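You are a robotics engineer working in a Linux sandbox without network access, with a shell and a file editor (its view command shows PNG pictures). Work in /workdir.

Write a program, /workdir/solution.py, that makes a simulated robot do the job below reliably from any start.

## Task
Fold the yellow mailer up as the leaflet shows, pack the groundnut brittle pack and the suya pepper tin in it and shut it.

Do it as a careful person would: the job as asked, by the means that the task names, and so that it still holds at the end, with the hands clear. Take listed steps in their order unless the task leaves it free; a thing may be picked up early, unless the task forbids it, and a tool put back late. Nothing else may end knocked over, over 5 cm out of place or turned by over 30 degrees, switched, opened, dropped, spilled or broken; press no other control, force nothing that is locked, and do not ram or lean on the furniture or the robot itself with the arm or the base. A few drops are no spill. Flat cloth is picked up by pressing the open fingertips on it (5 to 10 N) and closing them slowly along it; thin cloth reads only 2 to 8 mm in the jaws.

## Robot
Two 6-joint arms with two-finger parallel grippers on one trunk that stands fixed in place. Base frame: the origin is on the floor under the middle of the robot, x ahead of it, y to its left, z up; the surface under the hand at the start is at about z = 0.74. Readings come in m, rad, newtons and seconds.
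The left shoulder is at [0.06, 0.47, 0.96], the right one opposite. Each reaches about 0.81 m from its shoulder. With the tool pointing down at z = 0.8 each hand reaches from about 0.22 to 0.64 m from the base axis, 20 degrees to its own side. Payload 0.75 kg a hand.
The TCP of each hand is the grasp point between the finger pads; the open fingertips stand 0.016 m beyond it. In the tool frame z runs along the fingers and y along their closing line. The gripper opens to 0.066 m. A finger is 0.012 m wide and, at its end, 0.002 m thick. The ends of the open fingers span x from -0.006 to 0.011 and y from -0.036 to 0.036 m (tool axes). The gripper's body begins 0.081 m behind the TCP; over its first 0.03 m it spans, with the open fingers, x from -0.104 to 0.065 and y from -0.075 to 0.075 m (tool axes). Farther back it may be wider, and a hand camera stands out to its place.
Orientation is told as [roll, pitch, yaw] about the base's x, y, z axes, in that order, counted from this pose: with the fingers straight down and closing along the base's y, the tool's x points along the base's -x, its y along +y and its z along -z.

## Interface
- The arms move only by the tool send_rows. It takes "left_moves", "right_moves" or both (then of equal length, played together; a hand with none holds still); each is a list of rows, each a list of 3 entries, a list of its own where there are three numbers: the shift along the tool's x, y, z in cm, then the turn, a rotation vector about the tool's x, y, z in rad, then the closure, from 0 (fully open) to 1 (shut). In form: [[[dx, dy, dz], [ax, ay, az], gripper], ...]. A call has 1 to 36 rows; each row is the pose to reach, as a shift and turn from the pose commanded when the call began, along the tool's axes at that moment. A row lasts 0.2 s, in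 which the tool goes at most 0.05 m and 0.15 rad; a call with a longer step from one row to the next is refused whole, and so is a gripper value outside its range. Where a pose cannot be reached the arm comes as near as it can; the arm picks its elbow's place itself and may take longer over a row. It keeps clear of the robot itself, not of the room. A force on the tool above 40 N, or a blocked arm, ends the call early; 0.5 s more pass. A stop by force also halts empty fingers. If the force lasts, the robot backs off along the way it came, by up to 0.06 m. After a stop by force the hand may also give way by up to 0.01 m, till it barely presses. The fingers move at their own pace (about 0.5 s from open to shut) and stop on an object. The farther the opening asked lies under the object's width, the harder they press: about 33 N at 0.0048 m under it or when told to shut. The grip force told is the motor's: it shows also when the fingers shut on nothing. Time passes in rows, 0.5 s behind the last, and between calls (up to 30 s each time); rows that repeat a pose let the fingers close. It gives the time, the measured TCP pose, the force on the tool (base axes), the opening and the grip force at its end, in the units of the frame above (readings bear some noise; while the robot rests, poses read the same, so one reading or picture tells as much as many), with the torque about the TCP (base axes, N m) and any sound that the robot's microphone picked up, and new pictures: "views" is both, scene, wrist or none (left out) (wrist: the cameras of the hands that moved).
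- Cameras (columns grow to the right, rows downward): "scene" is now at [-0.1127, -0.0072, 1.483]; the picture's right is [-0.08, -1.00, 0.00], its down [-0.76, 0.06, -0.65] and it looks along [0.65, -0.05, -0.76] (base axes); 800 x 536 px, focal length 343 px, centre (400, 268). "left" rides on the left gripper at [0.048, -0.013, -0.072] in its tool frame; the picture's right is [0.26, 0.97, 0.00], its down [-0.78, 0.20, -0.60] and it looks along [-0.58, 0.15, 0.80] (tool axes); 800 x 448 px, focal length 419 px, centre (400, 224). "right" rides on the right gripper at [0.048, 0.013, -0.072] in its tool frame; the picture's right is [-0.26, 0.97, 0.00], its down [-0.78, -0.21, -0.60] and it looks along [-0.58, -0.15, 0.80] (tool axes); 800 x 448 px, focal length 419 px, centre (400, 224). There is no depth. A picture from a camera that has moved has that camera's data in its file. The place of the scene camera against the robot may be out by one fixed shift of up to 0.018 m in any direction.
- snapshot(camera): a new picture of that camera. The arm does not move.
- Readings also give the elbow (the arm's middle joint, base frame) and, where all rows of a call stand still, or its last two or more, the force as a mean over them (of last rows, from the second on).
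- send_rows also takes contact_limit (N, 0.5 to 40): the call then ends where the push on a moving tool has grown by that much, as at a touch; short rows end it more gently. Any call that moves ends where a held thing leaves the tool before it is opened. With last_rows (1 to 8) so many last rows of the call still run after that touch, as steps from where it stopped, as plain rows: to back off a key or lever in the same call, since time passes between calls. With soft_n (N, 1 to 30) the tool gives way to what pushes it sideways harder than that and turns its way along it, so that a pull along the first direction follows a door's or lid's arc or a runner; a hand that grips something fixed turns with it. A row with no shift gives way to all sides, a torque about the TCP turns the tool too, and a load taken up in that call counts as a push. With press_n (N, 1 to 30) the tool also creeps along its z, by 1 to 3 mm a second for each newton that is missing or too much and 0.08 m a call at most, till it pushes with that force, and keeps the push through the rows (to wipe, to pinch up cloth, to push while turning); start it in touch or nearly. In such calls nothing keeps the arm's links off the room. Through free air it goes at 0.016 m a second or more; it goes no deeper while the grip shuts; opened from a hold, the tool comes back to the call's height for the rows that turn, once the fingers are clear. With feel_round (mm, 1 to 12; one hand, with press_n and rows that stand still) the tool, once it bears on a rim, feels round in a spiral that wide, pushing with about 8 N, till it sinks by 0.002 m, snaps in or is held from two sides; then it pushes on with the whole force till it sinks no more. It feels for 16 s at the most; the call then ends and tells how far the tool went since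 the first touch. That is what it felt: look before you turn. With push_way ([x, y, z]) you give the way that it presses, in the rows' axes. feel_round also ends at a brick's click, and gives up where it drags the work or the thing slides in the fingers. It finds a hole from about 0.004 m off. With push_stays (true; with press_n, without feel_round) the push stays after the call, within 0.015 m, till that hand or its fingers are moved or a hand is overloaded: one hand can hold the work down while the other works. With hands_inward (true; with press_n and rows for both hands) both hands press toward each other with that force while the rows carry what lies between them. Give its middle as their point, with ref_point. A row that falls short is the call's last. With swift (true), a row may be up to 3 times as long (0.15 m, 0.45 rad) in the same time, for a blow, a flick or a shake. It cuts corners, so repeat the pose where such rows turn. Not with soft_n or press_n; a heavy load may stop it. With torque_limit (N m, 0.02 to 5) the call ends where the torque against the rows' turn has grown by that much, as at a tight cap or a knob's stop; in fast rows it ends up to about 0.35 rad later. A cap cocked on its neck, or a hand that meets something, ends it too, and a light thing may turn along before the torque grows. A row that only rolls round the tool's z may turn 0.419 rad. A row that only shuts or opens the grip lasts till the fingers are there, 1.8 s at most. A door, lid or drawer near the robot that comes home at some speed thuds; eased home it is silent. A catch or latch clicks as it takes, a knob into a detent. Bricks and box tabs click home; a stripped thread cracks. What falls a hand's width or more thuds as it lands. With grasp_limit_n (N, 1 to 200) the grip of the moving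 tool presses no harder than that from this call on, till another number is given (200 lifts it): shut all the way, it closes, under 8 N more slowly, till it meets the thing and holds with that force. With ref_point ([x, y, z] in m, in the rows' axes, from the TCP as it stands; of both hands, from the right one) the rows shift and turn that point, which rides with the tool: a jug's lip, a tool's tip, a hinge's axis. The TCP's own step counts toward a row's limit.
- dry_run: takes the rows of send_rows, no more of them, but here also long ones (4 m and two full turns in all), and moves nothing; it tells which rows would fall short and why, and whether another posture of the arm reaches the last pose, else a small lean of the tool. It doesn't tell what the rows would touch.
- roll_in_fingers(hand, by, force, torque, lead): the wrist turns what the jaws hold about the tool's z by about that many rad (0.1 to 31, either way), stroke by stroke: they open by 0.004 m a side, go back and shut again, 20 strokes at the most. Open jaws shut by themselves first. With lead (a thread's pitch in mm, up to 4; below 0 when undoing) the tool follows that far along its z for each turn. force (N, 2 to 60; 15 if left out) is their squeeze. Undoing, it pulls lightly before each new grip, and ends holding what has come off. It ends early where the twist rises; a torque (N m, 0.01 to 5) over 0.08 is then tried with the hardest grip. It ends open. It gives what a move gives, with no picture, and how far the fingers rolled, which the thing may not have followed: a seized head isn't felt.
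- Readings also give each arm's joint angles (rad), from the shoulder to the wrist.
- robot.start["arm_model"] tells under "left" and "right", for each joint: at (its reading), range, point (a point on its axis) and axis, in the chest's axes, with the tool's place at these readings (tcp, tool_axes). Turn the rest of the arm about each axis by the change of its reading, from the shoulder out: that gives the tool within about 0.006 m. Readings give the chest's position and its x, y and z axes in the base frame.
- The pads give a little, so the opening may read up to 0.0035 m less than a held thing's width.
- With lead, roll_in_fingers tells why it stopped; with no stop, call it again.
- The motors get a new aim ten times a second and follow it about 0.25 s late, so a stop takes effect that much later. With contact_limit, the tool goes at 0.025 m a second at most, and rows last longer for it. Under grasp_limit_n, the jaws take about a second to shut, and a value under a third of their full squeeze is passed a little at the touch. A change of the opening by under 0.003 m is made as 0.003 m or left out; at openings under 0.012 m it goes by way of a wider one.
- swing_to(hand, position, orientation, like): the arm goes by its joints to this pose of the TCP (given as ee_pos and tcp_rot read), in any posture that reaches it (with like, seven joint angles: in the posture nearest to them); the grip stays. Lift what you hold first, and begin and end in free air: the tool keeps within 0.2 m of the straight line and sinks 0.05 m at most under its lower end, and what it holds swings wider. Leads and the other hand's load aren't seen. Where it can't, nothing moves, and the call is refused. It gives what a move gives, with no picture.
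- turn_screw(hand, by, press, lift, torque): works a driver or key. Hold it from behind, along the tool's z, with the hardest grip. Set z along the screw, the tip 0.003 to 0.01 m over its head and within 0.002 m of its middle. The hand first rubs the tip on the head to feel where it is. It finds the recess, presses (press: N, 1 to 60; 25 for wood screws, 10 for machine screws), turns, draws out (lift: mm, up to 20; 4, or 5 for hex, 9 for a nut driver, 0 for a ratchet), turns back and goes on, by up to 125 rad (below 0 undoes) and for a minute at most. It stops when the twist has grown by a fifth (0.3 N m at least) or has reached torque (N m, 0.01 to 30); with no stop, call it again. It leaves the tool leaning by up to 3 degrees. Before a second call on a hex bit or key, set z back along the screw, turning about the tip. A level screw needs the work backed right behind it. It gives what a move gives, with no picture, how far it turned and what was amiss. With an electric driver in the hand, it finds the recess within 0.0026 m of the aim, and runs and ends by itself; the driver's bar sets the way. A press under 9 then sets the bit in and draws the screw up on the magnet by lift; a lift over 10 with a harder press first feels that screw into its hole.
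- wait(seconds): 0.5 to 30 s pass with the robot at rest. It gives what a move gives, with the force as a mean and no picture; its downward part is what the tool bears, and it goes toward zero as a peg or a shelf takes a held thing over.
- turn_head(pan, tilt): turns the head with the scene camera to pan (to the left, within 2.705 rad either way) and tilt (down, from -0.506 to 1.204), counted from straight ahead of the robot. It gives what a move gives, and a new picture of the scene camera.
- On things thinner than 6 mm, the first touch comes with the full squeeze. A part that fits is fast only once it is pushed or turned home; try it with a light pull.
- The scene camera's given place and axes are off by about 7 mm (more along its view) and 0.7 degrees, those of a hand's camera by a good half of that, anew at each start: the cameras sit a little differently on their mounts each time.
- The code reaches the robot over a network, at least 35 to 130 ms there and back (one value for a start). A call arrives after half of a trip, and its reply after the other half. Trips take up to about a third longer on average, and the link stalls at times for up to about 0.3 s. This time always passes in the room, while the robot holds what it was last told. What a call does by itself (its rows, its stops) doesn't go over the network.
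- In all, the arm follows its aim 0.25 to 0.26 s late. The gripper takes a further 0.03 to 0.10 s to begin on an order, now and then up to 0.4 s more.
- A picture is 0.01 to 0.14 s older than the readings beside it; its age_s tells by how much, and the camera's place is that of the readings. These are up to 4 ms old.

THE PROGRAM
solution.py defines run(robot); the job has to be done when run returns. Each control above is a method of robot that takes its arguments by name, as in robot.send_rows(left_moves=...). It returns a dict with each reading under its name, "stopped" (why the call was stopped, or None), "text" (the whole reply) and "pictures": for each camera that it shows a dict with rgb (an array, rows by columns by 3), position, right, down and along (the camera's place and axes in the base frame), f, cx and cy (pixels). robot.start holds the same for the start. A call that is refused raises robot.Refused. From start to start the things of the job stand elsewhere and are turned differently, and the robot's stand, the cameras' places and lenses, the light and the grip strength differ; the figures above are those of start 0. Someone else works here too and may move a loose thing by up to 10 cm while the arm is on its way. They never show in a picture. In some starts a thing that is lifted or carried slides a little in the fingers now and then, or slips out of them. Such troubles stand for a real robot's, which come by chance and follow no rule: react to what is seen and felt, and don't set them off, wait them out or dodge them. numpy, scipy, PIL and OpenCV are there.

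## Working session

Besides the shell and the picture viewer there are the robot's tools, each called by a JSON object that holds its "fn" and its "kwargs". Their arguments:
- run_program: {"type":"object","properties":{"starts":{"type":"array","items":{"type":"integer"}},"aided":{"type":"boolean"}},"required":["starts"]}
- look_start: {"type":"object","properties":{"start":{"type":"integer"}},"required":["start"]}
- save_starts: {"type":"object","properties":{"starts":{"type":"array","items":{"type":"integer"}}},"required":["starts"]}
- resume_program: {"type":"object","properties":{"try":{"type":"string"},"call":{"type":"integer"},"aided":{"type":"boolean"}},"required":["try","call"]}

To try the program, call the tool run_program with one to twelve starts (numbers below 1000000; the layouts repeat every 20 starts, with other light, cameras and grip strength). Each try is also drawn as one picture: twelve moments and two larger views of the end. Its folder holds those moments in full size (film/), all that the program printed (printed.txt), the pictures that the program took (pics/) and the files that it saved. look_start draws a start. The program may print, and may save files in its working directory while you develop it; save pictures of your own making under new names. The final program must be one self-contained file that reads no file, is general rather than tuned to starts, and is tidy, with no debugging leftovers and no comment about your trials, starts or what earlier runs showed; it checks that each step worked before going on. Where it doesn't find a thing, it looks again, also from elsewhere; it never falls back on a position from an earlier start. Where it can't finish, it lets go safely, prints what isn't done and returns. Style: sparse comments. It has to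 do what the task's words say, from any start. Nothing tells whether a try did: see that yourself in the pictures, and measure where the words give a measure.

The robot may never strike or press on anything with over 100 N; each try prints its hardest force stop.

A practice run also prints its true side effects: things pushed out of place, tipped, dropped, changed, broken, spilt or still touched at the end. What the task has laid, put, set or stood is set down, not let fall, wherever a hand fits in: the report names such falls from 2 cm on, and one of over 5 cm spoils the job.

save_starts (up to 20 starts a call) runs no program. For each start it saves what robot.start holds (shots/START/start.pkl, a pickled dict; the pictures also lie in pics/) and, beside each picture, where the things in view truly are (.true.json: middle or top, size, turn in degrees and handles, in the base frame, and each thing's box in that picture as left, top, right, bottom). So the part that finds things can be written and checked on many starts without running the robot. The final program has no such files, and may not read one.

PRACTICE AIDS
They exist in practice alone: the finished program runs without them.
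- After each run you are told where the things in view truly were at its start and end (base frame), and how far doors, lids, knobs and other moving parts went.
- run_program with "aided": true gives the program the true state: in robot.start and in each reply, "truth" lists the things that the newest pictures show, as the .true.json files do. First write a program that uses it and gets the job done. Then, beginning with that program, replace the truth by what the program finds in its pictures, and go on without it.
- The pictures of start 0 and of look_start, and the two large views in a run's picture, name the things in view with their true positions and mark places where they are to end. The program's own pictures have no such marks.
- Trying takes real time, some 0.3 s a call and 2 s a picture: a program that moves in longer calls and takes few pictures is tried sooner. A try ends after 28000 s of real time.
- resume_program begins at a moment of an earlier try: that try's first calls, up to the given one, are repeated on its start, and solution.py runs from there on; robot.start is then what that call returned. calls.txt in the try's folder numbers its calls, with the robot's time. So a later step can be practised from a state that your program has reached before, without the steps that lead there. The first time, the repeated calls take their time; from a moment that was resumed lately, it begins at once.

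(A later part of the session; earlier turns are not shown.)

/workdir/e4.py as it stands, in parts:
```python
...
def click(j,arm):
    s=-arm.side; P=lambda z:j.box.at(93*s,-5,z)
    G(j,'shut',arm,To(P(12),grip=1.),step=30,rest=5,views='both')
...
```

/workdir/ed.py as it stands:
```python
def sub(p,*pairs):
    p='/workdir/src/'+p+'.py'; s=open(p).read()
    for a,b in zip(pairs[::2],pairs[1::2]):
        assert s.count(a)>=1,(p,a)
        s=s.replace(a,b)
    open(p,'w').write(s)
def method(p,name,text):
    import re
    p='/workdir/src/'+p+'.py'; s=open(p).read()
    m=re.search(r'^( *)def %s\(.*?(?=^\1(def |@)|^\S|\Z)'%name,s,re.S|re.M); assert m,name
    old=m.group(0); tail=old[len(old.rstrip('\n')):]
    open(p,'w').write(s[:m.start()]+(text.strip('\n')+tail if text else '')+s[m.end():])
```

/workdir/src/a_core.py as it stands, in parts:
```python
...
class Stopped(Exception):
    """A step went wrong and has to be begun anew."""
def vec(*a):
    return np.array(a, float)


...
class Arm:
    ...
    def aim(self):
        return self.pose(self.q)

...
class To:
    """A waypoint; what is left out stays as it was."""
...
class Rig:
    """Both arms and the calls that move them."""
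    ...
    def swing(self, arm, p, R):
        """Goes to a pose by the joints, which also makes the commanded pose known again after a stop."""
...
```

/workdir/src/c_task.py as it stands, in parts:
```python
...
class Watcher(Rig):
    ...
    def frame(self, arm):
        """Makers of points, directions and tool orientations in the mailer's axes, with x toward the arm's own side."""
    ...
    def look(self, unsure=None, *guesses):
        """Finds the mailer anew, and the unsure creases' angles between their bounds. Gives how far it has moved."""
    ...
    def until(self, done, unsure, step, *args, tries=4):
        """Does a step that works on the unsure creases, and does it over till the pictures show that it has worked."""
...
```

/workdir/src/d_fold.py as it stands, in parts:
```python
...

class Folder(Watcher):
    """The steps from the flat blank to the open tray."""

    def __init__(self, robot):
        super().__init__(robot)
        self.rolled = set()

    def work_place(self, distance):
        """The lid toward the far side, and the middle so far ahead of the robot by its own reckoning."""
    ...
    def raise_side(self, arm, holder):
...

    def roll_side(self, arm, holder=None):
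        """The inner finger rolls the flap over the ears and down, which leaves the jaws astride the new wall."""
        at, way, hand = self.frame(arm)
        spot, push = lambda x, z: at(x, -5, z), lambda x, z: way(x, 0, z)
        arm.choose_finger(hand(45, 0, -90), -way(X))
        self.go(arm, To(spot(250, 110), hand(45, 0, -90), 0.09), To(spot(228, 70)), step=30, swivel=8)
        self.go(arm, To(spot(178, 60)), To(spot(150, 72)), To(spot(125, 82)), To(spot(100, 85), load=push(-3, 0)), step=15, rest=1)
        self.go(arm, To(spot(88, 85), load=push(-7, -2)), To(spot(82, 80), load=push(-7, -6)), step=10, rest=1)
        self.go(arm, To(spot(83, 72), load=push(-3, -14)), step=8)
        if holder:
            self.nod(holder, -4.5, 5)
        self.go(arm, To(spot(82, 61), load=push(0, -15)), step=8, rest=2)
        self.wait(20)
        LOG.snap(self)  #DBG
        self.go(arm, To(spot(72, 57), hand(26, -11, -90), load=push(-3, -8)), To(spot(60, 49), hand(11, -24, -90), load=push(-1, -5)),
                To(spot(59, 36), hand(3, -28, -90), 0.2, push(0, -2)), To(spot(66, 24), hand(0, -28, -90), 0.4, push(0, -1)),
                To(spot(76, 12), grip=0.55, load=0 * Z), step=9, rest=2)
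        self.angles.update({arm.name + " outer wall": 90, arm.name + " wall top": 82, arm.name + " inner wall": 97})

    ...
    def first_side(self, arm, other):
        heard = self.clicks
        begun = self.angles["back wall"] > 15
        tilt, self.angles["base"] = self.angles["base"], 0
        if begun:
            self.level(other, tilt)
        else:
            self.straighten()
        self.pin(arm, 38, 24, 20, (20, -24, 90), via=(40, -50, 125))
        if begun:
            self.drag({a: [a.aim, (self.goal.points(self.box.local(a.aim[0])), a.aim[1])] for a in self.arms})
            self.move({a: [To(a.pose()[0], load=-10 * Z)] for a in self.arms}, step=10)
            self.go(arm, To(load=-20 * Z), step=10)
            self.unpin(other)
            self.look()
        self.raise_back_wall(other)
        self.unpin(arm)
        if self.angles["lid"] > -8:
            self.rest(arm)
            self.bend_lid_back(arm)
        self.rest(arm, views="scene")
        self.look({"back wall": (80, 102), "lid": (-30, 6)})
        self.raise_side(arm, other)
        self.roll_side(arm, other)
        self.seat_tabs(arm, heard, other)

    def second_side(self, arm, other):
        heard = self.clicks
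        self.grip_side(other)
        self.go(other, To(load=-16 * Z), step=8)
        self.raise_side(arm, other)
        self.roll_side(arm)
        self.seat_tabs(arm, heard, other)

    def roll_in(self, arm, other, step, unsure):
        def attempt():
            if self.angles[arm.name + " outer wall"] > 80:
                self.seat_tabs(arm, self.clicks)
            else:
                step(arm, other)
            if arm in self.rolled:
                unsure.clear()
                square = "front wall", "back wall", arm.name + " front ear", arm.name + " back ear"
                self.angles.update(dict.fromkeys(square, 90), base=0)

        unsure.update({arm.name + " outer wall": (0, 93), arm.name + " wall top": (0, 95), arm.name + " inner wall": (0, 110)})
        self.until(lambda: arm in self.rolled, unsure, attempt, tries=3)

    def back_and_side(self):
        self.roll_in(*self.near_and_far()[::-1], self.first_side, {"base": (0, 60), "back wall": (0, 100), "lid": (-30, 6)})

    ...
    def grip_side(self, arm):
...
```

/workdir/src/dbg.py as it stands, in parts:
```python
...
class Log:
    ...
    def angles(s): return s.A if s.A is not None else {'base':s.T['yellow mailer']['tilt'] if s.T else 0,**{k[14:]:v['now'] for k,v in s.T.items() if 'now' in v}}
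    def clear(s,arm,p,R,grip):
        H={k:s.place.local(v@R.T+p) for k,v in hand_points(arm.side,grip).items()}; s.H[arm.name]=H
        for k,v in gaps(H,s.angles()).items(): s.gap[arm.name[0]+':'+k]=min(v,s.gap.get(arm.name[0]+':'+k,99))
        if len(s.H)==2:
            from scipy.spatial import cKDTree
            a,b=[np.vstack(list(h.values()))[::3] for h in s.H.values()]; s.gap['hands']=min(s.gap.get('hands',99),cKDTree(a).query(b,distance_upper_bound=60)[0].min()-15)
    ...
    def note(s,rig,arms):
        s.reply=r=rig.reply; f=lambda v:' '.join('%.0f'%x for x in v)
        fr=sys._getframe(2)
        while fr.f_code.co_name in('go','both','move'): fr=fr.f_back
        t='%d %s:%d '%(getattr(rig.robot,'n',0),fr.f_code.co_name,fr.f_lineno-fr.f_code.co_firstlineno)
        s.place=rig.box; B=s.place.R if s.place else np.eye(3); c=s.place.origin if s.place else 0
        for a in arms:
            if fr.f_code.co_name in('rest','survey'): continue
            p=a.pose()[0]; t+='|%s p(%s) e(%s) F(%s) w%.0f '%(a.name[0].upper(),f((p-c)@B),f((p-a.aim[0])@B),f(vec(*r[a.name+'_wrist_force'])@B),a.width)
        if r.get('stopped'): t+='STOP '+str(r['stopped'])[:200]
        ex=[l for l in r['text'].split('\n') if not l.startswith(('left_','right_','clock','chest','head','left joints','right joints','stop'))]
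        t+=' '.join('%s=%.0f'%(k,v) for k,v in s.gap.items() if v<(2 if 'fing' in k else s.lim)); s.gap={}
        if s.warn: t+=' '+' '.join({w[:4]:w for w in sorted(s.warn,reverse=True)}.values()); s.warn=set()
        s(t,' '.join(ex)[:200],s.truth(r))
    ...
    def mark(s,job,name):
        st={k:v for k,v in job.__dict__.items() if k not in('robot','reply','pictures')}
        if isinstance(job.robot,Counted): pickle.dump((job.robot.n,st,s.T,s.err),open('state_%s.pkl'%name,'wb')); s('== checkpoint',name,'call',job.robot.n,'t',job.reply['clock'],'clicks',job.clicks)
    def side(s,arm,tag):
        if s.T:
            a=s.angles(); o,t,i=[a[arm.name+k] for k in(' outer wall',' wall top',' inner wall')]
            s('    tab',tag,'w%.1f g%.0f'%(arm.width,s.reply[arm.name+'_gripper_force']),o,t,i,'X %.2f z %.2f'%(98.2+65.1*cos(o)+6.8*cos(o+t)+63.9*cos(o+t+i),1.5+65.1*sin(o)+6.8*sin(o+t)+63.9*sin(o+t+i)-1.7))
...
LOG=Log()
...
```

```bash
cd /workdir && cat src/b_vision.py src/b2_fit.py
```

```text
# ---------------------------------------------------------------- pictures

class View:
    """A picture and the pose of its camera: R turns base axes into camera axes, t is its place."""

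    def __init__(self, picture, pose=None, zoom=1):
        self.rgb = picture["rgb"]
        self.f = picture["f"]
        self.centre = vec(picture["cx"], picture["cy"]) - 0.5
        self.R, self.t = pose or (nearest_rotation([picture["right"], picture["down"], picture["along"]]),
                                  vec(*picture["position"]) * 1000)
        self.soft = cv2.GaussianBlur(self.rgb.astype(np.float32), (0, 0), 0.7)
        self.zoom = zoom
        red, green, blue = self.soft.transpose(2, 0, 1)
        self.yellow = green - blue
        self.level = np.percentile(self.yellow, 99)
        self.shade = np.log(green + 10)
        self.grey = np.abs(red - blue) + np.abs(self.yellow) < 0.35 * red + 6
        self.card = np.clip((self.yellow - 0.54 * (red - blue)) / (0.1 * np.abs(red - blue) + 2), -1, 1) * ~self.grey
        self.card[green > 1.1 * red + 3] = -1
        self.arms = cv2.morphologyEx(np.uint8(self.grey & (red < self.level)), cv2.MORPH_OPEN, np.ones((3 * zoom, 3 * zoom)))
        self.arms = cv2.dilate(self.arms, np.ones((7, 7)))

    def project(self, points, pose=None):
        R, t = pose or (self.R, self.t)
        c = (points - t) @ R.T
        return c[..., :2] / np.maximum(c[..., 2:], 1) * self.f + self.centre

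    def depth(self, points):
        return (points - self.t) @ self.R[2]

    def inside(self, pixels, margin=4):
        high, wide = self.yellow.shape
        return (pixels.min(-1) > margin) & (pixels[..., 0] < wide - 1 - margin) & (pixels[..., 1] < high - 1 - margin)

    def on_plane(self, pixels, z):
        rays = np.c_[(np.atleast_2d(pixels) - self.centre) / self.f, np.ones(len(np.atleast_2d(pixels)))] @ self.R
        return self.t + rays * ((z - self.t[2]) / rays[:, 2:])

    def across(self, points, along, outward):
        """Pixels of edge points, and the unit directions that cross the edges outward there."""
        pixels = self.project(points)
        tangent = self.project(points + along) - pixels
        normal = tangent[:, ::-1] * [1, -1] / (np.linalg.norm(tangent, axis=1, keepdims=True) + 1e-9)
        return pixels, normal * np.sign(((self.project(points + outward) - pixels) * normal).sum(1, keepdims=True))


def find_drops(image, pixels, normals, reach, cap=np.inf, blind=None):
    """Along each normal, the offset in pixels and the height of the best drop in the image."""
    s = np.arange(-reach - 1, reach + 1.1, 0.5)
    where = (pixels[:, None] + normals[:, None] * s[:, None])[..., ::-1].transpose(2, 0, 1)
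    profile = map_coordinates(image, where, order=1, mode="nearest")
    drop, s = profile[:, :-4] - profile[:, 4:], s[2:-2]
    if blind is not None:
        drop *= 1 - map_coordinates(blind, where, order=0, mode="nearest")[:, 2:-2]
    k = np.clip(np.argmax(np.minimum(drop, cap) * (1 - 0.3 * np.abs(s) / reach), 1), 1, len(s) - 2)
    a, b, c = (drop[np.arange(len(k)), k + i] for i in (-1, 0, 1))
    return s[k] + 0.5 * np.clip(0.5 * (a - c) / np.minimum(a - 2 * b + c, -1e-6), -1, 1), b


def shifted(pose, d):
    return pose[0] @ rotm(-d[3:]), pose[1] + d[:3]


def difference(pose, origin):
    return np.r_[pose[1] - origin[1], rotv(pose[0].T @ origin[0])]


def pull_camera(view, points, targets, normals, usable, scale, origin, stiffness):
    """Moves the camera so that the points fall on their target edges. Gives the misses and the information matrix."""
    steps = np.diag([.01] * 3 + [1e-5] * 3)
    for _ in range(3):
        pixels = view.project(points)
        miss = ((targets - pixels) * normals).sum(1)
        J = np.array([((view.project(points, shifted((view.R, view.t), d)) - pixels) * normals).sum(1) / d.sum()
                      for d in steps]).T
        weight = usable / (1 + (miss / scale) ** 2) ** 2
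        info = J.T @ (J * weight[:, None])
        d = np.linalg.solve(info + np.diag(stiffness),
                            J.T @ (weight * miss) - stiffness * difference((view.R, view.t), origin))
        view.R, view.t = shifted((view.R, view.t), d)
    return ((targets - view.project(points)) * normals).sum(1), info


FINGER_EDGES = np.array([[[-1.56, 0.03, 16], [-18.98, 4.73, -34]],
                         [[-2.1, 0.01, 16], [6.5, 0.08, 16]],
                         [[8.24, 2.25, 16], [16.56, 18.94, -24]]])


def find_mount(pictures, mount, width):
    """The hand camera's pose on its gripper, from the outline of the open fingers."""
    view = View(dict(pictures[0], rgb=np.max([p["rgb"] for p in pictures], 0)), mount)
    red = view.soft[..., 0]
    points, along, outward = [], [], []
    for side in (1, -1):
        for a, b in (FINGER_EDGES + [0, width / 2, 0]) * [1, side, 1]:
            for f in np.linspace(.08, .9, 12):
                points.append(a + f * (b - a))
                along.append(unit(b - a))
                outward.append(unit(points[-1] - [2, side * (width / 2 + 2), -5]))
    points, along, outward = np.array(points), np.array(along), np.array(outward)
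    for reach in (45, 30, 20, 12, 8, 5, 4, 4):
        pixels, normals = view.across(points, along, outward)
        offset, drop = find_drops(-np.log(red + 25) if reach > 4 else -red / 60, pixels, normals, reach)
        usable = (drop > 0.2) & view.inside(pixels, 6)
        pull_camera(view, points, pixels + normals * offset[:, None], normals, usable, max(1, reach / 3), mount,
                    max(reach ** 2 / 8, 1) / vec(4, 4, 4, .007, .007, .007) ** 2)
    LOG('mount', view.t, usable.mean())  #DBG
    return view.R, view.t


# ---------------------------------------------------------------- the flat blank

# The right half, seen from above: x to the right from the middle of the base, y toward the lid.
OUTLINE = np.array([
    (0, -112.5), (8.1, -114.8), (10.5, -123.4), (95, -123.6), (95, -121.6), (123.5, -119.8), (148.8, -106), (149, -65.8),
    (144.2, -61.8), (144, -60.4), (163.3, -60.5), (163.2, -56.5), (232.5, -53.5), (232.7, -41), (235.8, -39), (235.8, -22),
    (232.5, -20), (232.5, 20), (235.8, 22), (235.8, 39), (232.5, 41), (232.4, 53.6), (163.3, 56.8), (163.3, 60.8),
    (144, 60.8), (143.9, 62.1), (148.7, 66.1), (148.8, 106.2), (123.8, 120.1), (94.9, 122), (92.7, 127.3), (98.5, 128.9),
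    (110.8, 135.8), (122.8, 147.4), (133.4, 161.1), (142, 175), (142.1, 212.1), (87.3, 231.5), (87.1, 238.4), (82, 238.4),
    (81.9, 280), (77.5, 287.7), (72.5, 293.2), (62.8, 296.8), (0, 296.8)])
BLANK = np.r_[OUTLINE, OUTLINE[-2:0:-1] * [-1, 1]]
BASE = np.array([(98, 59, 0), (98, -59, 0), (-98, -59, 0), (-98, 59, 0)])
SLOT = np.array([(88.6, 18.8), (88.6, 43.4), (93, 43.4), (93, 18.8)])
SLOTS = [(SLOT * [sx, sy])[::sx * sy] for sx in (1, -1) for sy in (1, -1)]


# Each panel: its parent, a point of its crease, the way it lies from there when flat, and its corners.
PANELS = {
    "base": (None, (0, 59), (0, -1), [(-98.2, -59), (98.2, -59), (98.2, 59), (-98.2, 59)]),
    "front wall": ("base", (0, -59), (0, -1), [(95, -59), (-95, -59), *BLANK[-3:], *OUTLINE[:4]]),
    "back wall": ("base", (0, 59), (0, 1), [(-95, 59), (95, 59), (95, 123.9), (-95, 123.9)]),
    "lid": ("back wall", (0, 123.9), (0, 1), [(-86.9, 123.9), (86.9, 123.9), (86.9, 238.4), (-86.9, 238.4)]),
    "tuck flap": ("lid", (0, 238.4), (0, 1), BLANK[39:50])}
for _side, _s in (("right", 1), ("left", -1)):
    for _name, _parent, _x, _corners in (
            ("front ear", "front wall", 95, [(95, -62), *OUTLINE[4:9]]),
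            ("back ear", "back wall", 95, [(95, 62), *OUTLINE[25:30]]),
            ("lid wing", "lid", 86.9, [(86.9, 126.6), *OUTLINE[30:38]]),
            ("outer wall", "base", 98.2, [(98.2, 60.6), (98.2, -60.6), (163.3, -60.6), (163.3, 60.6)]),
            ("wall top", _side + " outer wall", 163.3, [(163.3, 56.7), (163.3, -56.7), (170.1, -56.4), (170.1, 56.4)]),
            ("inner wall", _side + " wall top", 170.1, [(170.1, 56.4), (170.1, -56.4), *OUTLINE[12:22]])):
        PANELS[f"{_side} {_name}"] = _parent, (_s * _x, 0), (_s, 0), (np.array(_corners) * [_s, 1])[::_s]


def fold(angles):
    """For each panel, the rotation and the shift that take it from the flat blank to where these angles put it."""
    frames = {}
    for name, (parent, point, out, _) in PANELS.items():
        R, t = frames[parent] if parent else (np.eye(3), np.zeros(3))
        Q, point = turn(np.cross(vec(*out, 0), Z), angles[name]), vec(*point, CARD / 2)
        frames[name] = R @ Q, t + R @ (point - Q @ point)
    return frames


def edge_samples(polygon, spacing=3.0):
    points, along = [], []
    for a, b in zip(polygon, np.roll(polygon, -1, 0)):
        length = np.linalg.norm(b - a)
        count = int((length - 3) / spacing)
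        for f in (np.arange(count) + 0.5) / max(count, 1):
            points.append(a + unit(b - a) * (1.5 + f * (length - 3)))
            along.append(unit(b - a))
    return np.array(points).reshape(-1, 2), np.array(along).reshape(-1, 2)


class Place:
    """Where the mailer's base lies on the table."""

    def __init__(self, x, y, yaw):
        self.values = vec(x, y, yaw)
        self.origin, self.R = vec(x, y, TABLE), turn(Z, yaw)

    def at(self, *p):
        return self.origin + self.R @ vec(*p)

    def points(self, local):
        return self.origin + np.asarray(local, float) @ self.R.T

    def local(self, p):
        return (p - self.origin) @ self.R


def search_blank(view):
    """The rough place of the flat blank, by sliding its outline over the picture as seen from above."""
    cell = 4.0
    xs, ys = np.arange(-100, 1000, cell), np.arange(-640, 640, cell)
    grid = np.stack([*np.meshgrid(xs, ys), np.full((len(ys), len(xs)), TABLE + CARD)], -1)
    pixels = view.project(grid).astype(np.float32)
    soft = cv2.remap(view.soft, pixels[..., 0], pixels[..., 1], cv2.INTER_LINEAR)
    yellow = soft[..., 1] - soft[..., 2]
    middle = (np.abs(grid[..., 0] - 400) < 250) & (np.abs(grid[..., 1]) < 300)
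    level = np.percentile(yellow[middle], 92)
    colourless = soft.max(2) - soft.min(2) < 0.2 * level
    evidence = np.where(yellow > 0.6 * level, 1, np.where(colourless, 0, -1)).astype(np.float32)
    best = (0, None)
    for yaw in range(-180, 180, 3):
        shape = np.zeros((171, 171), np.float32)
        cv2.fillPoly(shape, [np.int32(BLANK @ turn(Z, yaw)[:2, :2].T / cell * 16 + 85 * 16)], 1, shift=4)
        _, score, _, (i, j) = cv2.minMaxLoc(cv2.filter2D(evidence, -1, shape, borderType=cv2.BORDER_CONSTANT))
        if score / shape.sum() > best[0]:
            best = score / shape.sum(), Place(xs[i], ys[j], yaw)
    return best


def fit_blank(view, place, reaches):
    """Corrects the view's camera pose by the blank's edges. Gives the information matrix, and how many edge points fit."""
    samples = [edge_samples(polygon) for polygon in [BLANK] + SLOTS]
    flat, along = (np.vstack([s[k] for s in samples]) for k in (0, 1))
    outer = np.arange(len(flat)) < len(samples[0][0])
    points = place.points(np.c_[flat, np.full(len(flat), CARD)])
    along = np.c_[along, np.zeros(len(flat))] @ place.R.T
    level = np.percentile(view.yellow, 98)
    dark = (view.soft.max(2) < 0.42 * level + 10).astype(np.uint8)
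    dark = cv2.dilate(cv2.morphologyEx(dark, cv2.MORPH_OPEN, np.ones((9, 9))), np.ones((9, 9)))
    origin = view.R, view.t
    for reach in reaches:
        coarse = reach > 8
        pixels, normals = view.across(points, along, np.cross(along, Z))
        offset, drop = find_drops(view.yellow, pixels, normals, reach, 0.3 * level if coarse else np.inf, dark)
        usable = (view.depth(points) > 30) & view.inside(pixels) & (drop > 0.15 * level) & (outer | (not coarse))
        miss, info = pull_camera(view, points, pixels + normals * offset[:, None], normals, usable, max(0.6, reach / 4),
                                 origin, (reach ** 2 / 4 if coarse else 0.1) / vec(10, 10, 10, .05, .05, .05) ** 2)
    return info, (usable & (np.abs(miss) < 1)).sum()


def whitener(info, floor):
    return np.linalg.cholesky(np.linalg.inv(np.linalg.inv(info / 2 + 1e-6 * np.eye(6)) + np.diag(floor ** 2))).T


def calibrate(shots, mounts, place):
    """Finds joint offsets, camera mounts and the blank's place from hand pictures (arm, joints, view, place, info)."""
    arms = list(mounts)
    floor = vec(1, 1, 1, .0025, .0025, .0025)
    weights = [whitener(shot[4], floor) for shot in shots]
    spread = np.tile(np.r_[.008, .008, .012, .03, .03, .04, .7, .7, .7, .006, .006, .006], len(arms))

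    def apply(x):
        for arm, part in zip(arms, (x[3:] * spread).reshape(-1, 12)):
            arm.offset, arm.mount = part[:6], shifted(mounts[arm], part[6:])
        return Place(*(place.values + x[:3]))

    def misses(x):
        now = apply(x)
        out = []
        for (arm, joints, view, then, _), weight in zip(shots, weights):
            R, t = arm.camera(joints)
            back = then.R @ now.R.T
            out.append(weight @ difference((R @ back.T, then.origin + back @ (t - now.origin)), (view.R, view.t)))
        return np.array(out)

    x, trust = np.zeros(3 + len(spread)), np.ones(len(shots))
    for _ in range(3):
        x = least_squares(lambda v: np.r_[(misses(v) * trust[:, None]).ravel(), v[:3] / [12, 12, 2], v[3:]], x,
                          max_nfev=5).x
        size = np.linalg.norm(misses(x), axis=1)
        trust = 1 / (1 + (size / 6) ** 2)
    LOG('cal', size, x[3:])  #DBG
    return apply(x)


def calibrate_arms(taken, guess):
    """Calibrates the arms by their (joints, picture) pairs of the flat blank. Gives the blank's exact place."""
    mounts, place = {}, guess
    for arm, pairs in taken.items():
        arm.mount = mounts[arm] = find_mount([picture for _, picture in pairs], arm.mount, arm.width)
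    for reaches in ((60, 45, 35, 25, 18, 12, 8, 5, 4, 3), (18, 12, 8, 5, 4, 3)):
        shots = []
        for arm, pairs in taken.items():
            for joints, picture in pairs:
                view = View(picture, arm.camera(joints))
                info, count = fit_blank(view, place, reaches)
                if count > 60:
                    shots.append((arm, joints, view, place, info))
        if any(sum(shot[0] is arm for shot in shots) < 2 for arm in taken):
            raise Failed("the hand cameras do not make out the blank")
        place = calibrate(shots, mounts, guess)
    for arm in taken:
        arm.q = arm.q + arm.offset
    return place


# ---------------------------------------------------------------- the mailer as it is being folded

NAMES = list(PANELS)
FLAT = np.full((880, 1000), -1, np.int8)
for _k, _name in enumerate(NAMES):
    cv2.fillPoly(FLAT, [np.int32((np.array(PANELS[_name][3]) + [250, 130]) * 32 - 8)], _k, shift=4)
RIMS = [edge_samples(np.array(PANELS[name][3], float), 4.0) for name in NAMES]


def family(name):
    """A panel and all that hang on it."""
    return [name] + [n for child in NAMES if PANELS[child][0] == name for n in family(child)]


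def placed(place, angles):
    return {name: (place.R @ R, place.origin + place.R @ t) for name, (R, t) in fold(angles).items()}


def cast(view, frames, pixels, behind=None):
    """For each pixel, the number of the panel that it shows (-1: none, -2: a cut edge) and its distance."""
    rays = np.c_[(pixels - view.centre) / view.f, np.ones(len(pixels))] @ view.R
    shown, depth = (a.copy() for a in behind) if behind else (np.full(len(pixels), -1), np.full(len(pixels), np.inf))
    for name, (R, t) in frames.items():
        k, eye, way = NAMES.index(name), R.T @ (view.t - t), R.T @ rays.T
        near = CARD * (eye[2] > CARD / 2)
        for z, label in ((near, k), (CARD - near, -2)):
            s = (z - eye[2]) / (way[2] + 1e-9)
            hit = FLAT[np.clip((eye[1] + 130 + s * way[1]) * 2, 0, 879).astype(int),
                       np.clip((eye[0] + 250 + s * way[0]) * 2, 0, 999).astype(int)] == k
            hit &= (s > 0) & (s < depth)
            shown[hit], depth[hit] = label, s[hit]
    return shown, depth


def mismatch(view, pixels, shown):
    """How badly these pixels agree with the panels that they should show."""
    card, shade = (image[pixels[:, 1], pixels[:, 0]] for image in (view.card, view.shade))
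    yellow, other = np.maximum(card, 0), np.maximum(-card, 0)
    mean = np.bincount(shown + 2, yellow * shade) / (np.bincount(shown + 2, yellow) + 1e-6)
    uneven = np.minimum(np.abs(shade - mean[shown + 2]) / 0.4, 1)
    return np.where(shown == -1, yellow, 0.6 * yellow * uneven + other * np.where(shown == -2, 0.3, 1)).sum()


def pixels_round(view, points, count):
    """About so many evenly spread pixels that cover these points."""
    corners = view.project(points[view.depth(points) > 20]).reshape(-1, 2)
    size = np.array(view.card.shape[::-1])
    low, high = np.clip(corners.min(0, initial=1e4) - 4, 0, size), np.clip(corners.max(0, initial=-1e4) + 4, 0, size)
    step = max(1.0, np.sqrt(np.prod(np.maximum(high - low, 0)) / count))
    return np.stack(np.meshgrid(*(np.arange(a, b, step).astype(int) for a, b in zip(low, high))), -1).reshape(-1, 2)


def corners_of(frames, names):
    return np.vstack([np.c_[PANELS[n][3], np.zeros(len(PANELS[n][3]))] @ frames[n][0].T + frames[n][1] for n in names])


def overlap(view, place, angles):
    """How well the mailer's outline and the yellow in and round it cover each other, from 0 to 1."""
    frames = placed(place, angles)
    corners = corners_of(frames, NAMES)
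    pixels = pixels_round(view, np.vstack([corners + 14 * way for way in (X, -X, Y, -Y)]), 12000)
    card, yellow, arms = (image[pixels[:, 1], pixels[:, 0]] for image in (view.card, view.yellow, view.arms))
    shown = cast(view, frames, pixels)[0]
    right, bare = (shown != -1) & (card > 0), (shown > 0) & (card < 0) & (arms == 0)
    stray = (shown == -1) & (card > 0) & (yellow > 0.4 * view.level)
    return right.sum() / ((right | bare | stray).sum() + 50)


def search_angle(views, place, angles, name, low, high):
    """The angle of one crease, between these bounds, that agrees best with the pictures."""
    tried = np.linspace(low, high, 2 + int((high - low) / 3))
    moving = family(name)
    frames = [placed(place, {**angles, name: a}) for a in tried]
    costs = np.zeros(len(tried))
    for view in views:
        pixels = pixels_round(view, np.vstack([corners_of(f, moving) for f in frames]), 9000)
        if len(pixels):
            behind = cast(view, {n: f for n, f in frames[0].items() if n not in moving}, pixels)
            costs += [mismatch(view, pixels, cast(view, {n: f[n] for n in moving}, pixels, behind)[0]) for f in frames]
    return tried[np.argmin(costs + 0.02 * np.abs(tried - angles[name]))]


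def search_place(view, place, angles, reach):
    """The place, within this reach, at which the mailer's outline covers the yellow best."""
    pixels = pixels_round(view, corners_of(placed(place, angles), NAMES), np.inf)
    low, high = pixels.min(0) - 30, pixels.max(0) + 30
    pixels = np.stack(np.meshgrid(*(np.arange(a, b) for a, b in zip(low, high))), -1)
    card = cv2.copyMakeBorder(view.card, *[200] * 4, cv2.BORDER_CONSTANT)
    best = (-np.inf, place)
    for yaw in np.arange(-3, 4) * reach / 12:
        frames = placed(Place(*(place.values + [0, 0, yaw])), angles)
        shape = (cast(view, frames, pixels.reshape(-1, 2))[0] != -1).reshape(pixels.shape[:2]).astype(np.float32)
        r = int(reach / 2.4)
        area = card[low[1] + 200 - r:high[1] + 200 + r, low[0] + 200 - r:high[0] + 200 + r]
        _, score, _, at = cv2.minMaxLoc(cv2.matchTemplate(area, shape, cv2.TM_CCORR))
        if score > best[0]:
            middle = view.on_plane(view.project(place.origin) + at - r, TABLE)[0]
            best = score, Place(*middle[:2], place.values[2] + yaw)
    return best[1]


def edge_equations(view, place, angles, reach):
    """For the panels' edges in sight: how each moves with the place and the angles, and how far off it is seen."""
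    frames = placed(place, angles)
    points, along, outward, owner = [], [], [], []
    for k, (R, t) in enumerate(frames[name] for name in NAMES):
        flat, way = RIMS[k]
        points.append(np.c_[flat, np.full(len(flat), CARD * ((view.t - t) @ R[:, 2] > CARD / 2))] @ R.T + t)
        along.append(way @ R[:, :2].T)
        outward.append(np.cross(along[-1], R[:, 2]))
        owner.append(np.full(len(flat), k))
    points, along, outward, owner = map(np.concatenate, (points, along, outward, owner))
    pixels, normals = view.across(points, along, outward)
    own, beyond = (cast(view, frames, pixels + s * normals)[0] for s in (-1.2, 0.5))
    facing = np.array([frames[name][0][:, 2] for name in NAMES])
    flush = (beyond >= 0) & (np.abs((facing[beyond] * facing[owner]).sum(1)) > 0.9)
    seen = (own == owner) & ~flush & view.inside(pixels) & (view.depth(points) > 30)
    points, along, owner, pixels, normals, beyond = (a[seen] for a in (points, along, owner, pixels, normals, beyond))
    (offset, drop), (offset2, rise) = (find_drops(s * view.yellow, pixels, normals, reach, 0.3 * view.level, view.arms) for s in (1, -1))
    rising = (beyond >= 0) & (rise > drop)
    offset, drop = np.where(rising, offset2, offset), np.where(rising, rise, drop)
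    weight = np.clip(drop / view.level / 0.25 - 0.3, 0, 1) * np.where(beyond == -1, 1, 0.3)
    weight *= np.linalg.norm(view.project(points + 4 * along) - pixels, axis=1).clip(0, 2) / 2
    motions = [X + 0 * points, Y + 0 * points, np.cross(np.radians(Z), points - place.origin)]
    for name in NAMES:
        (R, t), (_, point, out, _) = frames[name], PANELS[name]
        moved = np.isin(owner, [NAMES.index(n) for n in family(name)])[:, None]
        motions.append(moved * np.cross(R @ np.radians(np.cross(vec(*out, 0), Z)), points - t - R @ vec(*point, CARD / 2)))
    return np.array([((view.project(points + m) - pixels) * normals).sum(1) for m in motions]).T, offset, weight


def fit_mailer(views, place, angles, spread):
    """Refines the place and the angles. Gives them, and the share of the edges that then fit in each view."""
    x = first = np.r_[place.values, [angles[name] for name in NAMES]]
    stiffness = 1 / np.r_[10, 10, 3, [spread.get(name, 0.01 if name == "base" else 2) for name in NAMES]] ** 2
    for reach in (4, 3, 2, 2):
        found = []
        for view in views:
            J, offset, weight = edge_equations(view, place, angles, reach * view.zoom)
            found.append((J / view.zoom, offset / view.zoom, weight))
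        J, offset, weight = map(np.concatenate, zip(*found))
        d = np.zeros(len(x))
        for _ in range(3):
            w = 0.5 * weight / (1 + ((offset - J @ d) / (reach / 3)) ** 2) ** 2
            d = np.linalg.solve(J.T @ (J * w[:, None]) + np.diag(stiffness), J.T @ (w * offset) + stiffness * (first - x))
        x = x + d
        place, angles = Place(*x[:3]), dict(zip(NAMES, x[3:]))
    return place, angles, [(weight * (np.abs(offset - J @ d) < 0.8)).sum() / (weight.sum() + 5) for J, offset, weight in found]


def find_mailer(views, place, guesses, unsure):
    """The mailer's place and angles, sought near this place first and then farther off; None if nothing fits the pictures."""
    best = (-np.inf, None)
    for reach, angles in product((0, 35, 130), guesses):
        found, angles = place, dict(angles)
        for attempt in range(1 + bool(unsure) + bool(reach)):
            if reach and attempt < 2:
                found = search_place(views[0], found, angles, 35 if attempt else reach)
            for name, bounds in unsure.items():
                angles[name] = search_angle(views, found, angles, name, *bounds)
            found, fitted, edges = fit_mailer(views, found, angles, dict.fromkeys(unsure, 8))
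            angles.update({name: fitted[name] for name in unsure})
        areas = [overlap(view, found, angles) for view in views]
        score = np.mean(edges) + 3 * np.mean(areas)
        LOG.fit = getattr(LOG, 'fit', '') + 'r%d q%.2f o%.2f ' % (reach, edges[0], areas[0])  #DBG
        if areas[0] > 0.74 and edges[0] + areas[0] > 1.25 and score > best[0] + 0.04:
            best = score, (found, angles)
            if edges[0] + areas[0] > 1.68 and areas[0] > 0.85:
                break
    return best[1]
```

```bash
cd /workdir && cat src/b3_goods.py; cat x.py; cat ed.py; cat lg; cat sm.py; ls runs | tail -12
```

```text
# ---------------------------------------------------------------- the goods and the leaflet

THICK = 19.0


class Good:
    """One of the two things to be packed. Its place's x runs along its length."""

    def __init__(self, name, outline, squeeze, bay):
        self.name, self.squeeze, self.bay = name, squeeze, bay
        self.round, self.width = len(outline) > 4, np.ptp(np.array(outline)[:, 1])
        self.corners = np.array([(x, y, z) for x, y in outline for z in (0, THICK)])
        self.place = self.arm = self.grasp = None

    def colour(self, view, ground):
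        """The pixels that show this thing's green, or a red that is redder than what lies at the ground points."""
        red, green, blue = view.soft.transpose(2, 0, 1)
        own = (green > 1.05 * red + 2) & (green > blue + 2)
        if self.round:
            warm = red - blue > 0.2 * red + 6
            pixels = view.project(ground[view.depth(ground) > 20])
            column, row = pixels[view.inside(pixels)].astype(int).T
            hue, pallor = (green - blue) / np.maximum(red - blue, 1), (green + 5) / (red + 1)
            usual = lambda image, default: np.percentile(np.r_[image[row, column][warm[row, column]], default], 35)
            own = warm & ((hue < 0.8 * usual(hue, 0.35) - 0.05) | (pallor < 0.8 * usual(pallor, 0.65)))
        return cv2.morphologyEx(np.uint8(own), cv2.MORPH_CLOSE, np.ones((2 * view.zoom + 3,) * 2)) > 0

    def find(self, view):
        """The rough place of the biggest patch of this thing's colour over the table, if there is one."""
        table = np.stack(np.meshgrid(np.arange(220, 700, 8), np.arange(-500, 500, 8), TABLE), -1).reshape(-1, 3)
        column, row = np.clip(view.project(table), 0, np.array(view.card.shape[::-1]) - 1).astype(int).T
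        _, _, stats, middles = cv2.connectedComponentsWithStats(np.uint8(self.colour(view, table[view.card[row, column] < 0])))
        spots = view.on_plane(middles[1:], TABLE + THICK)
        areas = stats[1:, cv2.CC_STAT_AREA] * (view.depth(spots) / view.f) ** 2
        likely = (areas > 300) & (areas < 7000) & (np.abs(spots[:, 0] - 500) < 340) & (np.abs(spots[:, 1]) < 560)
        if likely.any():
            return Place(*spots[np.argmax(areas * likely), :2], 0)

    def fit(self, view, place, turned=90):
        """Moves the outline onto the thing in the picture. Gives its place and how much of it shows the thing's colour."""
        own = self.colour(view, place.points([(48 * cos(a), 48 * sin(a), 0) for a in range(0, 360, 6)]))
        evidence = np.where(own, 1, np.where(view.grey, 0.3 * (1 - view.arms), np.where(view.card > 0, -0.3 * self.round, -1)))

        def inside(x, image):
            hull = cv2.convexHull(np.float32(view.project(Place(*x).points(self.corners))))[:, 0]
            low = np.clip(hull.min(0).astype(int) - 2, 0, None)
            part = image[low[1]:max(0, int(hull[:, 1].max()) + 3), low[0]:max(0, int(hull[:, 0].max()) + 3)]
            if not part.size:
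                return 0.0, 1.0
            mask = cv2.fillConvexPoly(np.zeros(part.shape, np.uint8), np.int32((hull - low) * 16), 255, cv2.LINE_AA, 4) / 255
            return (mask * part).sum(), cv2.contourArea(hull)

        x = place.values
        turns = [0] if self.round else np.arange(-turned, turned + 1, 15)
        x = max((x + [0, 0, a] for a in turns), key=lambda v: inside(v, evidence)[0])
        for step in (8, 8, 4, 4, 2, 2, 1, 1, 0.5):
            for way in np.eye(3)[:3 - self.round]:
                x = max((x + k * step * way for k in (0, -1, 1)), key=lambda v: inside(v, evidence)[0])
        return Place(*x), np.divide(*inside(x, own))


def leaflet_distances(view):
    """A function that tells how far points on the table are from the white of the leaflet."""
    cell, low = 4.0, vec(100, -700)
    xs, ys = np.arange(200) * cell + low[0], np.arange(350) * cell + low[1]
    pixels = view.project(np.stack([*np.meshgrid(xs, ys), np.full((len(ys), len(xs)), TABLE)], -1)).astype(np.float32)
    soft = cv2.remap(view.soft, pixels[..., 0], pixels[..., 1], cv2.INTER_LINEAR)
    white = (soft[..., 2] > 0.62 * soft[..., 0]) & (soft[..., 1] > 0.9 * view.level) & (xs > 300) & (np.abs(ys[:, None]) < 520)
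    count, labels, stats, _ = cv2.connectedComponentsWithStats(cv2.morphologyEx(np.uint8(white), cv2.MORPH_CLOSE, np.ones((3, 3))))
    free = np.ones(white.shape, np.uint8)
    for k in range(1, count):
        if stats[k, cv2.CC_STAT_AREA] * cell ** 2 > 6000:
            cv2.fillConvexPoly(free, cv2.convexHull(np.int32(np.argwhere(labels == k)[:, ::-1])), 0)
    distances = cell * (cv2.distanceTransform(free, cv2.DIST_L2, 5) - cv2.distanceTransform(1 - free, cv2.DIST_L2, 5))
    return lambda points: map_coordinates(distances, ((points[:, :2] - low) / cell).T[::-1], order=1, mode="nearest")
def experiment(job):
    real = Folder.first_side; done = []
    def first(self, arm, other):
        if done: return real(self, arm, other)
        done.append(1)
        self.raise_side(arm, other)
        if ROLL: self.roll_side(arm, other)
        raise Stopped("forced")
    Folder.first_side = first
    try: job.back_and_side()
    except Failed as e: LOG("FAILED", e)
ROLL = 1
def sub(p,*pairs):
    p='/workdir/src/'+p+'.py'; s=open(p).read()
    for a,b in zip(pairs[::2],pairs[1::2]):
        assert s.count(a)>=1,(p,a)
        s=s.replace(a,b)
    open(p,'w').write(s)
def method(p,name,text):
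    import re
    p='/workdir/src/'+p+'.py'; s=open(p).read()
    m=re.search(r'^( *)def %s\(.*?(?=^\1(def |@)|^\S|\Z)'%name,s,re.S|re.M); assert m,name
    old=m.group(0); tail=old[len(old.rstrip('\n')):]
    open(p,'w').write(s[:m.start()]+(text.strip('\n')+tail if text else '')+s[m.end():])
#!/bin/bash
R=$(ls -d /workdir/runs/* | tail -1); [ -n "$1" ] && R=$(ls -d /workdir/runs/$1* | tail -1)
grep -v '^left [0-9]\|^right [0-9]\|^snap *$\|^[0-9]* rest:3 *$' $R/log.txt | grep -v '^[0-9]* withdraw[^#]*$' | sed 's/\(r[0-9]* q[0-9.]* o[0-9.]* \)\+\(r[0-9]* q\)/..\2/g' | cut -c1-${2:-230}; grep -i -A12 traceback $R/printed.txt
# sm.py prefix : one line per stage (calls, sequence of steps, stops), for each run with this prefix
import sys,glob,re
KEY={'slide:':'slide','take_up:6':'take','pry_front_ear':'pry','raise_front_wall:18':'spat','crease_front_wall:11':'over','clamp_front_wall:4':'clamp','raise_back_wall:13':'grab','raise_side:1':'rs','roll_side:5':'roll','shift_tray':'shift','fold_wings':'wings','fold_tuck':'tuck','tuck_in':'in'}
for R in sorted(glob.glob('/workdir/runs/%s*'%sys.argv[1])):
    o=R.split('/')[-1]+' '; seq=[]; last=None
    for l in open(R+'/log.txt'):
        m=re.match(r'\d+ (\w+):(\d+)',l)
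        if m:
            f=m.group(1)
            if f!=last and f in('slide','take_up','pry_front_ear','crease_front_wall','clamp_front_wall','raise_back_wall','scoop_side','roll_side','shift_tray','fold_wings','fold_tuck','tuck_in','raise_front_wall','seat_tabs','pry_side','carry','lift_lid','press_lid'):
                seq.append({'take_up':'T','slide':'S','pry_front_ear':'pry','crease_front_wall':'over','clamp_front_wall':'ears','raise_back_wall':'back','scoop_side':'scoop','raise_front_wall':'spat','roll_side':'roll','seat_tabs':'seat','shift_tray':'shift','fold_wings':'wings','fold_tuck':'tuck','tuck_in':'in','pry_side':'ps'}.get(f,f))
            if f not in('nod','pinch_card','hold_shut'): last=f
        if l.startswith('STOPPED'): seq.append('[!%s]'%l[8:38].strip())
        if l.startswith('FAILED'): seq.append('FAILED')
        m=re.match(r'== checkpoint (\d+) call (\d+)',l)
        if m: seq.append('|%s@%s'%m.groups())
        if 'NOTHING' in l: seq.append('<none>')
        m=re.search(r'look\d .*r(-?\d+) q([\d.]+) o\S+ \(.*?\) d\((\S+) (\S+) (\S+)\)(.*)',l)
        if m:
            if max(abs(float(m.group(3))),abs(float(m.group(4))))>5 or float(m.group(2))<.6: seq.append('<q%s d%s,%s>'%m.group(2,3,4))
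    print(o+' '.join(seq))
077_start128
077_start130
077_start132
077_start136
077_start137
078_start127
079_start121
080_start121
081_start121
082_start121
083_start121
084_start121
```

```bash
cd /workdir && ./lg 084 220 | head -40; ./lg 077_start121 200 | sed -n '/checkpoint flap_right/,/checkpoint 6/p' | head -50
```

```text
== checkpoint flap_right call 137 t 374.4 clicks 0
138 scoop_side:5 |R p(253 21 4) e(1 1 -3) F(2 -4 4) w66   # M(356 2 741)y-89 t0 F=87 B=92 lid=-15 tuck=-2 lfe=92 rfe=91 lbe=90 rbe=90 rt=1 
139 scoop_side:6 |L p(-94 20 46) e(1 -0 1) F(6 3 -0) w2   # M(357 2 752)y-90 t7 B=86 lfe=91 lo=2 
141 scoop_side:8 |R p(212 20 22) e(3 0 -3) F(-1 5 -6) w66   # M(358 2 753)y-89 t7 lo=3 ro=4 rt=2 ri=1 
142 scoop_side:9 |L p(-93 20 32) e(2 -0 -0) F(-5 -3 20) w2   # M(358 2 742)y-89 t0 B=92 lo=1 ro=10 rt=5 ri=4 
144 scoop_side:11 |R p(71 -2 105) e(-1 -2 -1) F(7 -5 2) w66   # M(358 2 741)y-90 t0 ro=90 rt=22 ri=15 rw=-2 
146 scoop_side:14 |R p(250 -1 81) e(0 -1 1) F(-2 5 -5) w66   # rt=7 ri=3 rw=-1 
  look2 r0 q0.91 o0.92 (364 3 -90) d(-0.6 1.0 0.1) ro=43/90 rt=10/7
147 roll_side:5 |R p(227 -4 70) e(-1 1 0) F(1 -5 3) w60   # ro=44 
148 roll_side:6 |R p(98 -8 86) e(-2 -3 1) F(5 -4 3) w60   # ro=89 
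149 roll_side:7 |R p(80 -7 79) e(-2 -2 -1) F(8 -4 7) w60   # ro=90 rt=46 ri=14 rw=-4 
150 roll_side:8 |R p(79 -7 71) e(-4 -2 -1) F(-1 -0 14) w62   # ro=89 rt=67 ri=15 rw=-1 
151 nod:3 |L p(-94 19 32) e(1 -2 -3) F(-0 -1 0) w2   # lbe=89 ro=87 rt=81 ri=12 
152 roll_side:11 |R p(81 -7 55) e(-1 -2 -6) F(-0 -2 11) w62   # M(358 2 742)y-89 t0 B=91 rfe=90 ro=89 rt=98 ri=41 
snap # M(358 2 743)y-90 t1 
155 roll_side:14 |R p(72 -6 14) e(-4 -1 2) F(-3 1 4) w30   # M(359 0 743)y-89 t2 B=89 ri=63 
STOPPED forced
156 withdraw:5 |L p(-94 22 37) e(1 2 2) F(4 3 -3) w26   # M(359 -2 741)y-89 t0 B=86 lbe=88 rbe=89 lo=0 rt=97 ri=64 
157 withdraw:9 |L p(-96 -3 151) e(-1 0 1) F(1 1 -5) w26   # lid=-14 tuck=-1 ri=65 
159 withdraw:5 |R p(73 -6 13) e(-3 -1 1) F(-2 -0 6) w28   # rt=96 
160 withdraw:9 |R p(77 -29 149) e(1 -1 -1) F(0 -0 -6) w29   # M(329 -18 837)y-86 t24 B=85 lo=1 rt=94 ri=66 
161 withdraw:12 |R p(334 -34 184) e(1 1 -6) F(-3 6 -1) w31   # M(300 -259 874)y-70 t28 F=86 lo=-2 rt=92 ri=71 
162 rest:3   # M(301 -303 775)y-74 t34 B=44 rfe=89 rbe=87 lo=0 lt=1 ro=50 rt=57 ri=38 
  look1 ..r130 q0.49 o0.66 NOTHING
163 look_again:5 |L p(-199 -6 249) e(-0 1 -1) F(-4 -5 -3) w66 |R p(202 -9 250) e(1 -1 -0) F(5 -5 -1) w66   # li=1 
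  look3 ..r130 q0.38 o0.62 NOTHING
164 look_again:5 |L p(-149 124 241) e(-1 1 1) F(-4 -7 -1) w66 |R p(152 122 240) e(-0 -0 -0) F(5 -7 -2) w66   # tuck=0 
  look3 ..r130 q0.50 o0.61 NOTHING
FAILED the mailer is not to be made out
== checkpoint flap_right call 137 t 374.4 clicks 0
138 scoop_side:5 |R p(253 21 5) e(1 1 -2) F(1 -4 3) w66   
139 scoop_side:6 |L p(-93 19 46) e(2 -1 1) F(7 4 1) w2   # M(356 1 752)y-90 t7 B=86 lfe=91 lo=2 
140 scoop_side:8 |R p(212 20 23) e(2 0 -2) F(-2 5 -6) w66   # M(357 2 753)y-90 t7 ro=4 rt=2 ri=1 
141 scoop_side:9 |L p(-93 21 32) e(2 0 -0) F(-3 -2 19) w2   # M(357 2 742)y-90 t1 B=92 lo=1 ro=9 rt=4 ri=4 
142 scoop_side:11 |R p(71 -2 105) e(-1 -2 -1) F(7 -5 3) w66   # ro=90 rt=22 ri=16 rw=-2 
143 scoop_side:14 |R p(249 1 81) e(-1 1 1) F(-2 5 -4) w66   # M(357 2 741)y-90 t0 rt=7 ri=3 rw=-1 
  look2 r0 q0.91 o0.91 (364 3 -90) d(-0.3 1.6 -0.3) ro=43/90 rt=9/7
144 roll_side:5 |R p(228 -4 70) e(-0 1 0) F(1 -4 3) w60   # ro=44 
145 roll_side:6 |R p(97 -8 86) e(-3 -3 1) F(5 -5 2) w60   # ro=89 
146 roll_side:7 |R p(80 -8 79) e(-2 -3 -1) F(7 -4 7) w60   # ro=90 rt=44 ri=14 rw=-4 
147 roll_side:8 |R p(79 -8 71) e(-4 -3 -1) F(0 -0 14) w62   # ro=89 rt=66 ri=15 rw=-2 
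148 nod:3 |L p(-94 18 31) e(2 -2 -4) F(1 1 -0) w2   # lbe=89 ro=87 rt=81 ri=12 
149 roll_side:11 |R p(81 -7 56) e(-1 -2 -5) F(-0 -2 13) w62   # M(358 2 742)y-90 t0 B=91 rfe=90 ro=88 rt=91 ri=48 rw=-1 
151 roll_side:14 |R p(71 -6 15) e(-5 -1 3) F(-6 0 5) w30   # M(359 1 743)y-89 t2 B=89 ro=89 rt=98 ri=63 
== checkpoint right call 151 t 426.9 clicks 0
152 seat_tabs:11 |R p(92 -4 16) e(-1 1 -1) F(-8 4 -5) w8   # M(360 2 743)y-89 t1 B=88 lbe=90 lo=0 ro=90 rt=74 ri=107 
    tab pinch w8.4 g27 89.9 73.6 106.6 X 91.91 z 2.93
153 seat_tabs:13 |R p(93 -5 17) e(0 0 -0) F(-9 2 -5) w9   # M(359 1 744)y-89 t1 lbe=89 ri=106 
154 seat_tabs:14 |R p(93 -5 13) e(-1 0 -0) F(-0 -0 8) w9  heard: click, click # M(359 1 743)y-89 t1 F=88 B=89 lbe=88 rt=81 ri=100 
    tab stroke w9.0 g6 89.7 80.6 99.7 X 91.84 z 2.14
155 seat_tabs:16 |R p(97 -6 15) e(3 -1 -3) F(-3 2 -4) w22   # M(359 2 744)y-89 t0 lbe=89 ri=98 
156 seat_tabs:20 |L p(-94 22 38) e(1 2 3) F(4 1 -3) w26   # M(359 3 742)y-89 t0 lbe=88 
157 seat_tabs:21 |L p(-95 -33 132) e(0 -1 1) F(5 3 -3) w26   # lid=-14 
158 seat_tabs:22 |R p(94 -48 104) e(0 2 2) F(-7 2 -3) w30   
159 rest:3   # tuck=-1 
  look1 r0 q0.91 o0.91 (366 3 -89) d(0.6 1.1 -0.3) 
== checkpoint 6 call 159 t 443.0 clicks 2
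```

```bash
cd /workdir && grep -h "checkpoint [67] " runs/07[67]*/log.txt | awk '{print $3,$NF}' | sort | uniq -c
cat > e1.py <<'EOF'
from ed import *
method('c_task','withdraw','''
    def withdraw(self, *arms):
        """Lets go of the card and takes the hands away, from wherever they are."""
        for arm in sorted(arms or self.arms, key=lambda a: -a.aim[0][2]):
            if not arm.holds:
                with suppress(Stopped):
                    self.go(arm, To(load=0 * Z), To(grip=min(arm.grip, 0.6 if arm.width > 0.8 else 1)), step=15, rest=3)
            p, R = arm.aim
            back = p - R[:, 2] * np.clip(930 - p[2], 0, 50)
            with suppress(Stopped):
                self.go(arm, To(back, load=0 * Z), To(vec(*back[:2], max(back[2], 890))), step=15,
                        **({} if arm.holds else {"grasp_limit_n": 200}))
            arm.finger = 0
            self.swing(arm, *arm.rest_pose)
''')
method('d_fold','seat_tabs','''
    def seat_tabs(self, arm, holder, heard):
        """Pinches the rolled wall, so that its tabs stand over the slots, and strokes it down till they click."""
        at, _, hand = self.frame(arm)
        R = hand(0, -28, -90)
        arm.finger = 0
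        LOG.mark(self, arm.name)  #DBG
        for force in (6, 7, 8, 10, 12):
            self.go(arm, To(at(93, -5, 17), grip=1.0), step=30, rest=5)
            LOG.side(arm, 'pinch')  #DBG
            self.go(arm, To(), rest=3, grasp_limit_n=5)
            self.go(arm, To(at(94, -5, 13), load=-force * Z), step=4, rest=2)
            LOG.side(arm, 'stroke')  #DBG
            self.go(arm, To(at(94, -5, 18), grip=0.68, load=0 * Z), step=8, rest=2, grasp_limit_n=200)
            if self.clicks > heard:
                break
        else:
            raise Stopped("the tabs do not click")
        self.go(holder, To(load=0 * Z), To(grip=0.6), step=12, rest=2)
        self.go(holder, To(holder.aim[0] - 110 * holder.aim[1][:, 2]), step=30)
        self.go(arm, To(at(94, -5, 18) - 20 * R[:, 2], grip=0.55), To(at(94, -5, 18) - 95 * R[:, 2]), step=20)

    def fold_side(self, arm, holder, at_back_wall):
        """After a mishap the working hand alone leaves and begins anew: the sprung wall would hang on in its jaws."""
        heard, hold = self.clicks, To(*holder.aim, load=holder.load)
        for _ in range(3):
            try:
                self.raise_side(arm, holder)
                self.roll_side(arm, holder if at_back_wall else None)
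                return self.seat_tabs(arm, holder, heard)
            except Stopped as reason:
                LOG("STOPPED side", reason)  #DBG
                self.withdraw(arm)
            if self.clicks > heard or holder.width < 0.8:
                break
            self.go(holder, hold, step=8, views="scene")
            self.look(side_creases(arm))
        raise Stopped("the side wall is not rolled in")
''')
method('d_fold','roll_in','''
    def roll_in(self, arm, other, step, unsure):
        def attempt():
            heard = self.clicks
            try:
                step(arm, other)
            finally:
                if self.clicks > heard:
                    self.rolled.add(arm)
                    unsure.clear()
                    square = "front wall", "back wall", arm.name + " front ear", arm.name + " back ear"
                    self.angles.update(dict.fromkeys(square, 90), base=0)

        unsure.update(side_creases(arm))
        self.until(lambda: arm in self.rolled, unsure, attempt, tries=3)
''')
sub('d_fold','''        self.raise_side(arm, other)
        self.roll_side(arm, other)
        self.seat_tabs(arm, heard, other)
''','''        self.fold_side(arm, other, at_back_wall=True)
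''','''        self.raise_side(arm, other)
        self.roll_side(arm)
        self.seat_tabs(arm, heard, other)
''','''        self.fold_side(arm, other, at_back_wall=False)
''','''        heard = self.clicks
        begun =''','''        begun =''','''        heard = self.clicks
        self.grip_side(other)''','''        self.grip_side(other)''',
'def roll_side(self, arm, holder=None):','def roll_side(self, arm, holder):',
'''class Folder(Watcher):''','''def side_creases(arm):
    return {arm.name + " outer wall": (0, 93), arm.name + " wall top": (0, 95), arm.name + " inner wall": (0, 110)}


class Folder(Watcher):''')
EOF
python3 e1.py
cat > x.py <<'EOF'
def experiment(job):
    real = Folder.first_side; done = []
    def first(self, arm, other):
        if done: return real(self, arm, other)
        done.append(1)
        self.fold_side(arm, other, True)
    Folder.first_side = first
    go = Rig.go; hit = []
    def go2(self, arm, *w, **o):
        if sys._getframe(1).f_code.co_name == 'roll_side' and o.get('step') == 9 and not hit:
            hit.append(1); go(self, arm, *w[:3], **o); return go(self, arm, *w[3:], contact_limit=0.5, **o)
        return go(self, arm, *w, **o)
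    Rig.go = go2
    try: job.back_and_side()
    except Failed as e: LOG("FAILED", e)
EOF
sed -i "s/while fr.f_code.co_name in('go','both','move')/while fr.f_code.co_name in('go','go2','both','move')/" src/dbg.py
python3 mk.py exp flap_right 077_start121 x.py
```

```text
     18 6 2
     18 7 4
runs/077_start121 ['== checkpoint flap_right call 137 t 374.4 clicks 0\n']
1954 lines
```

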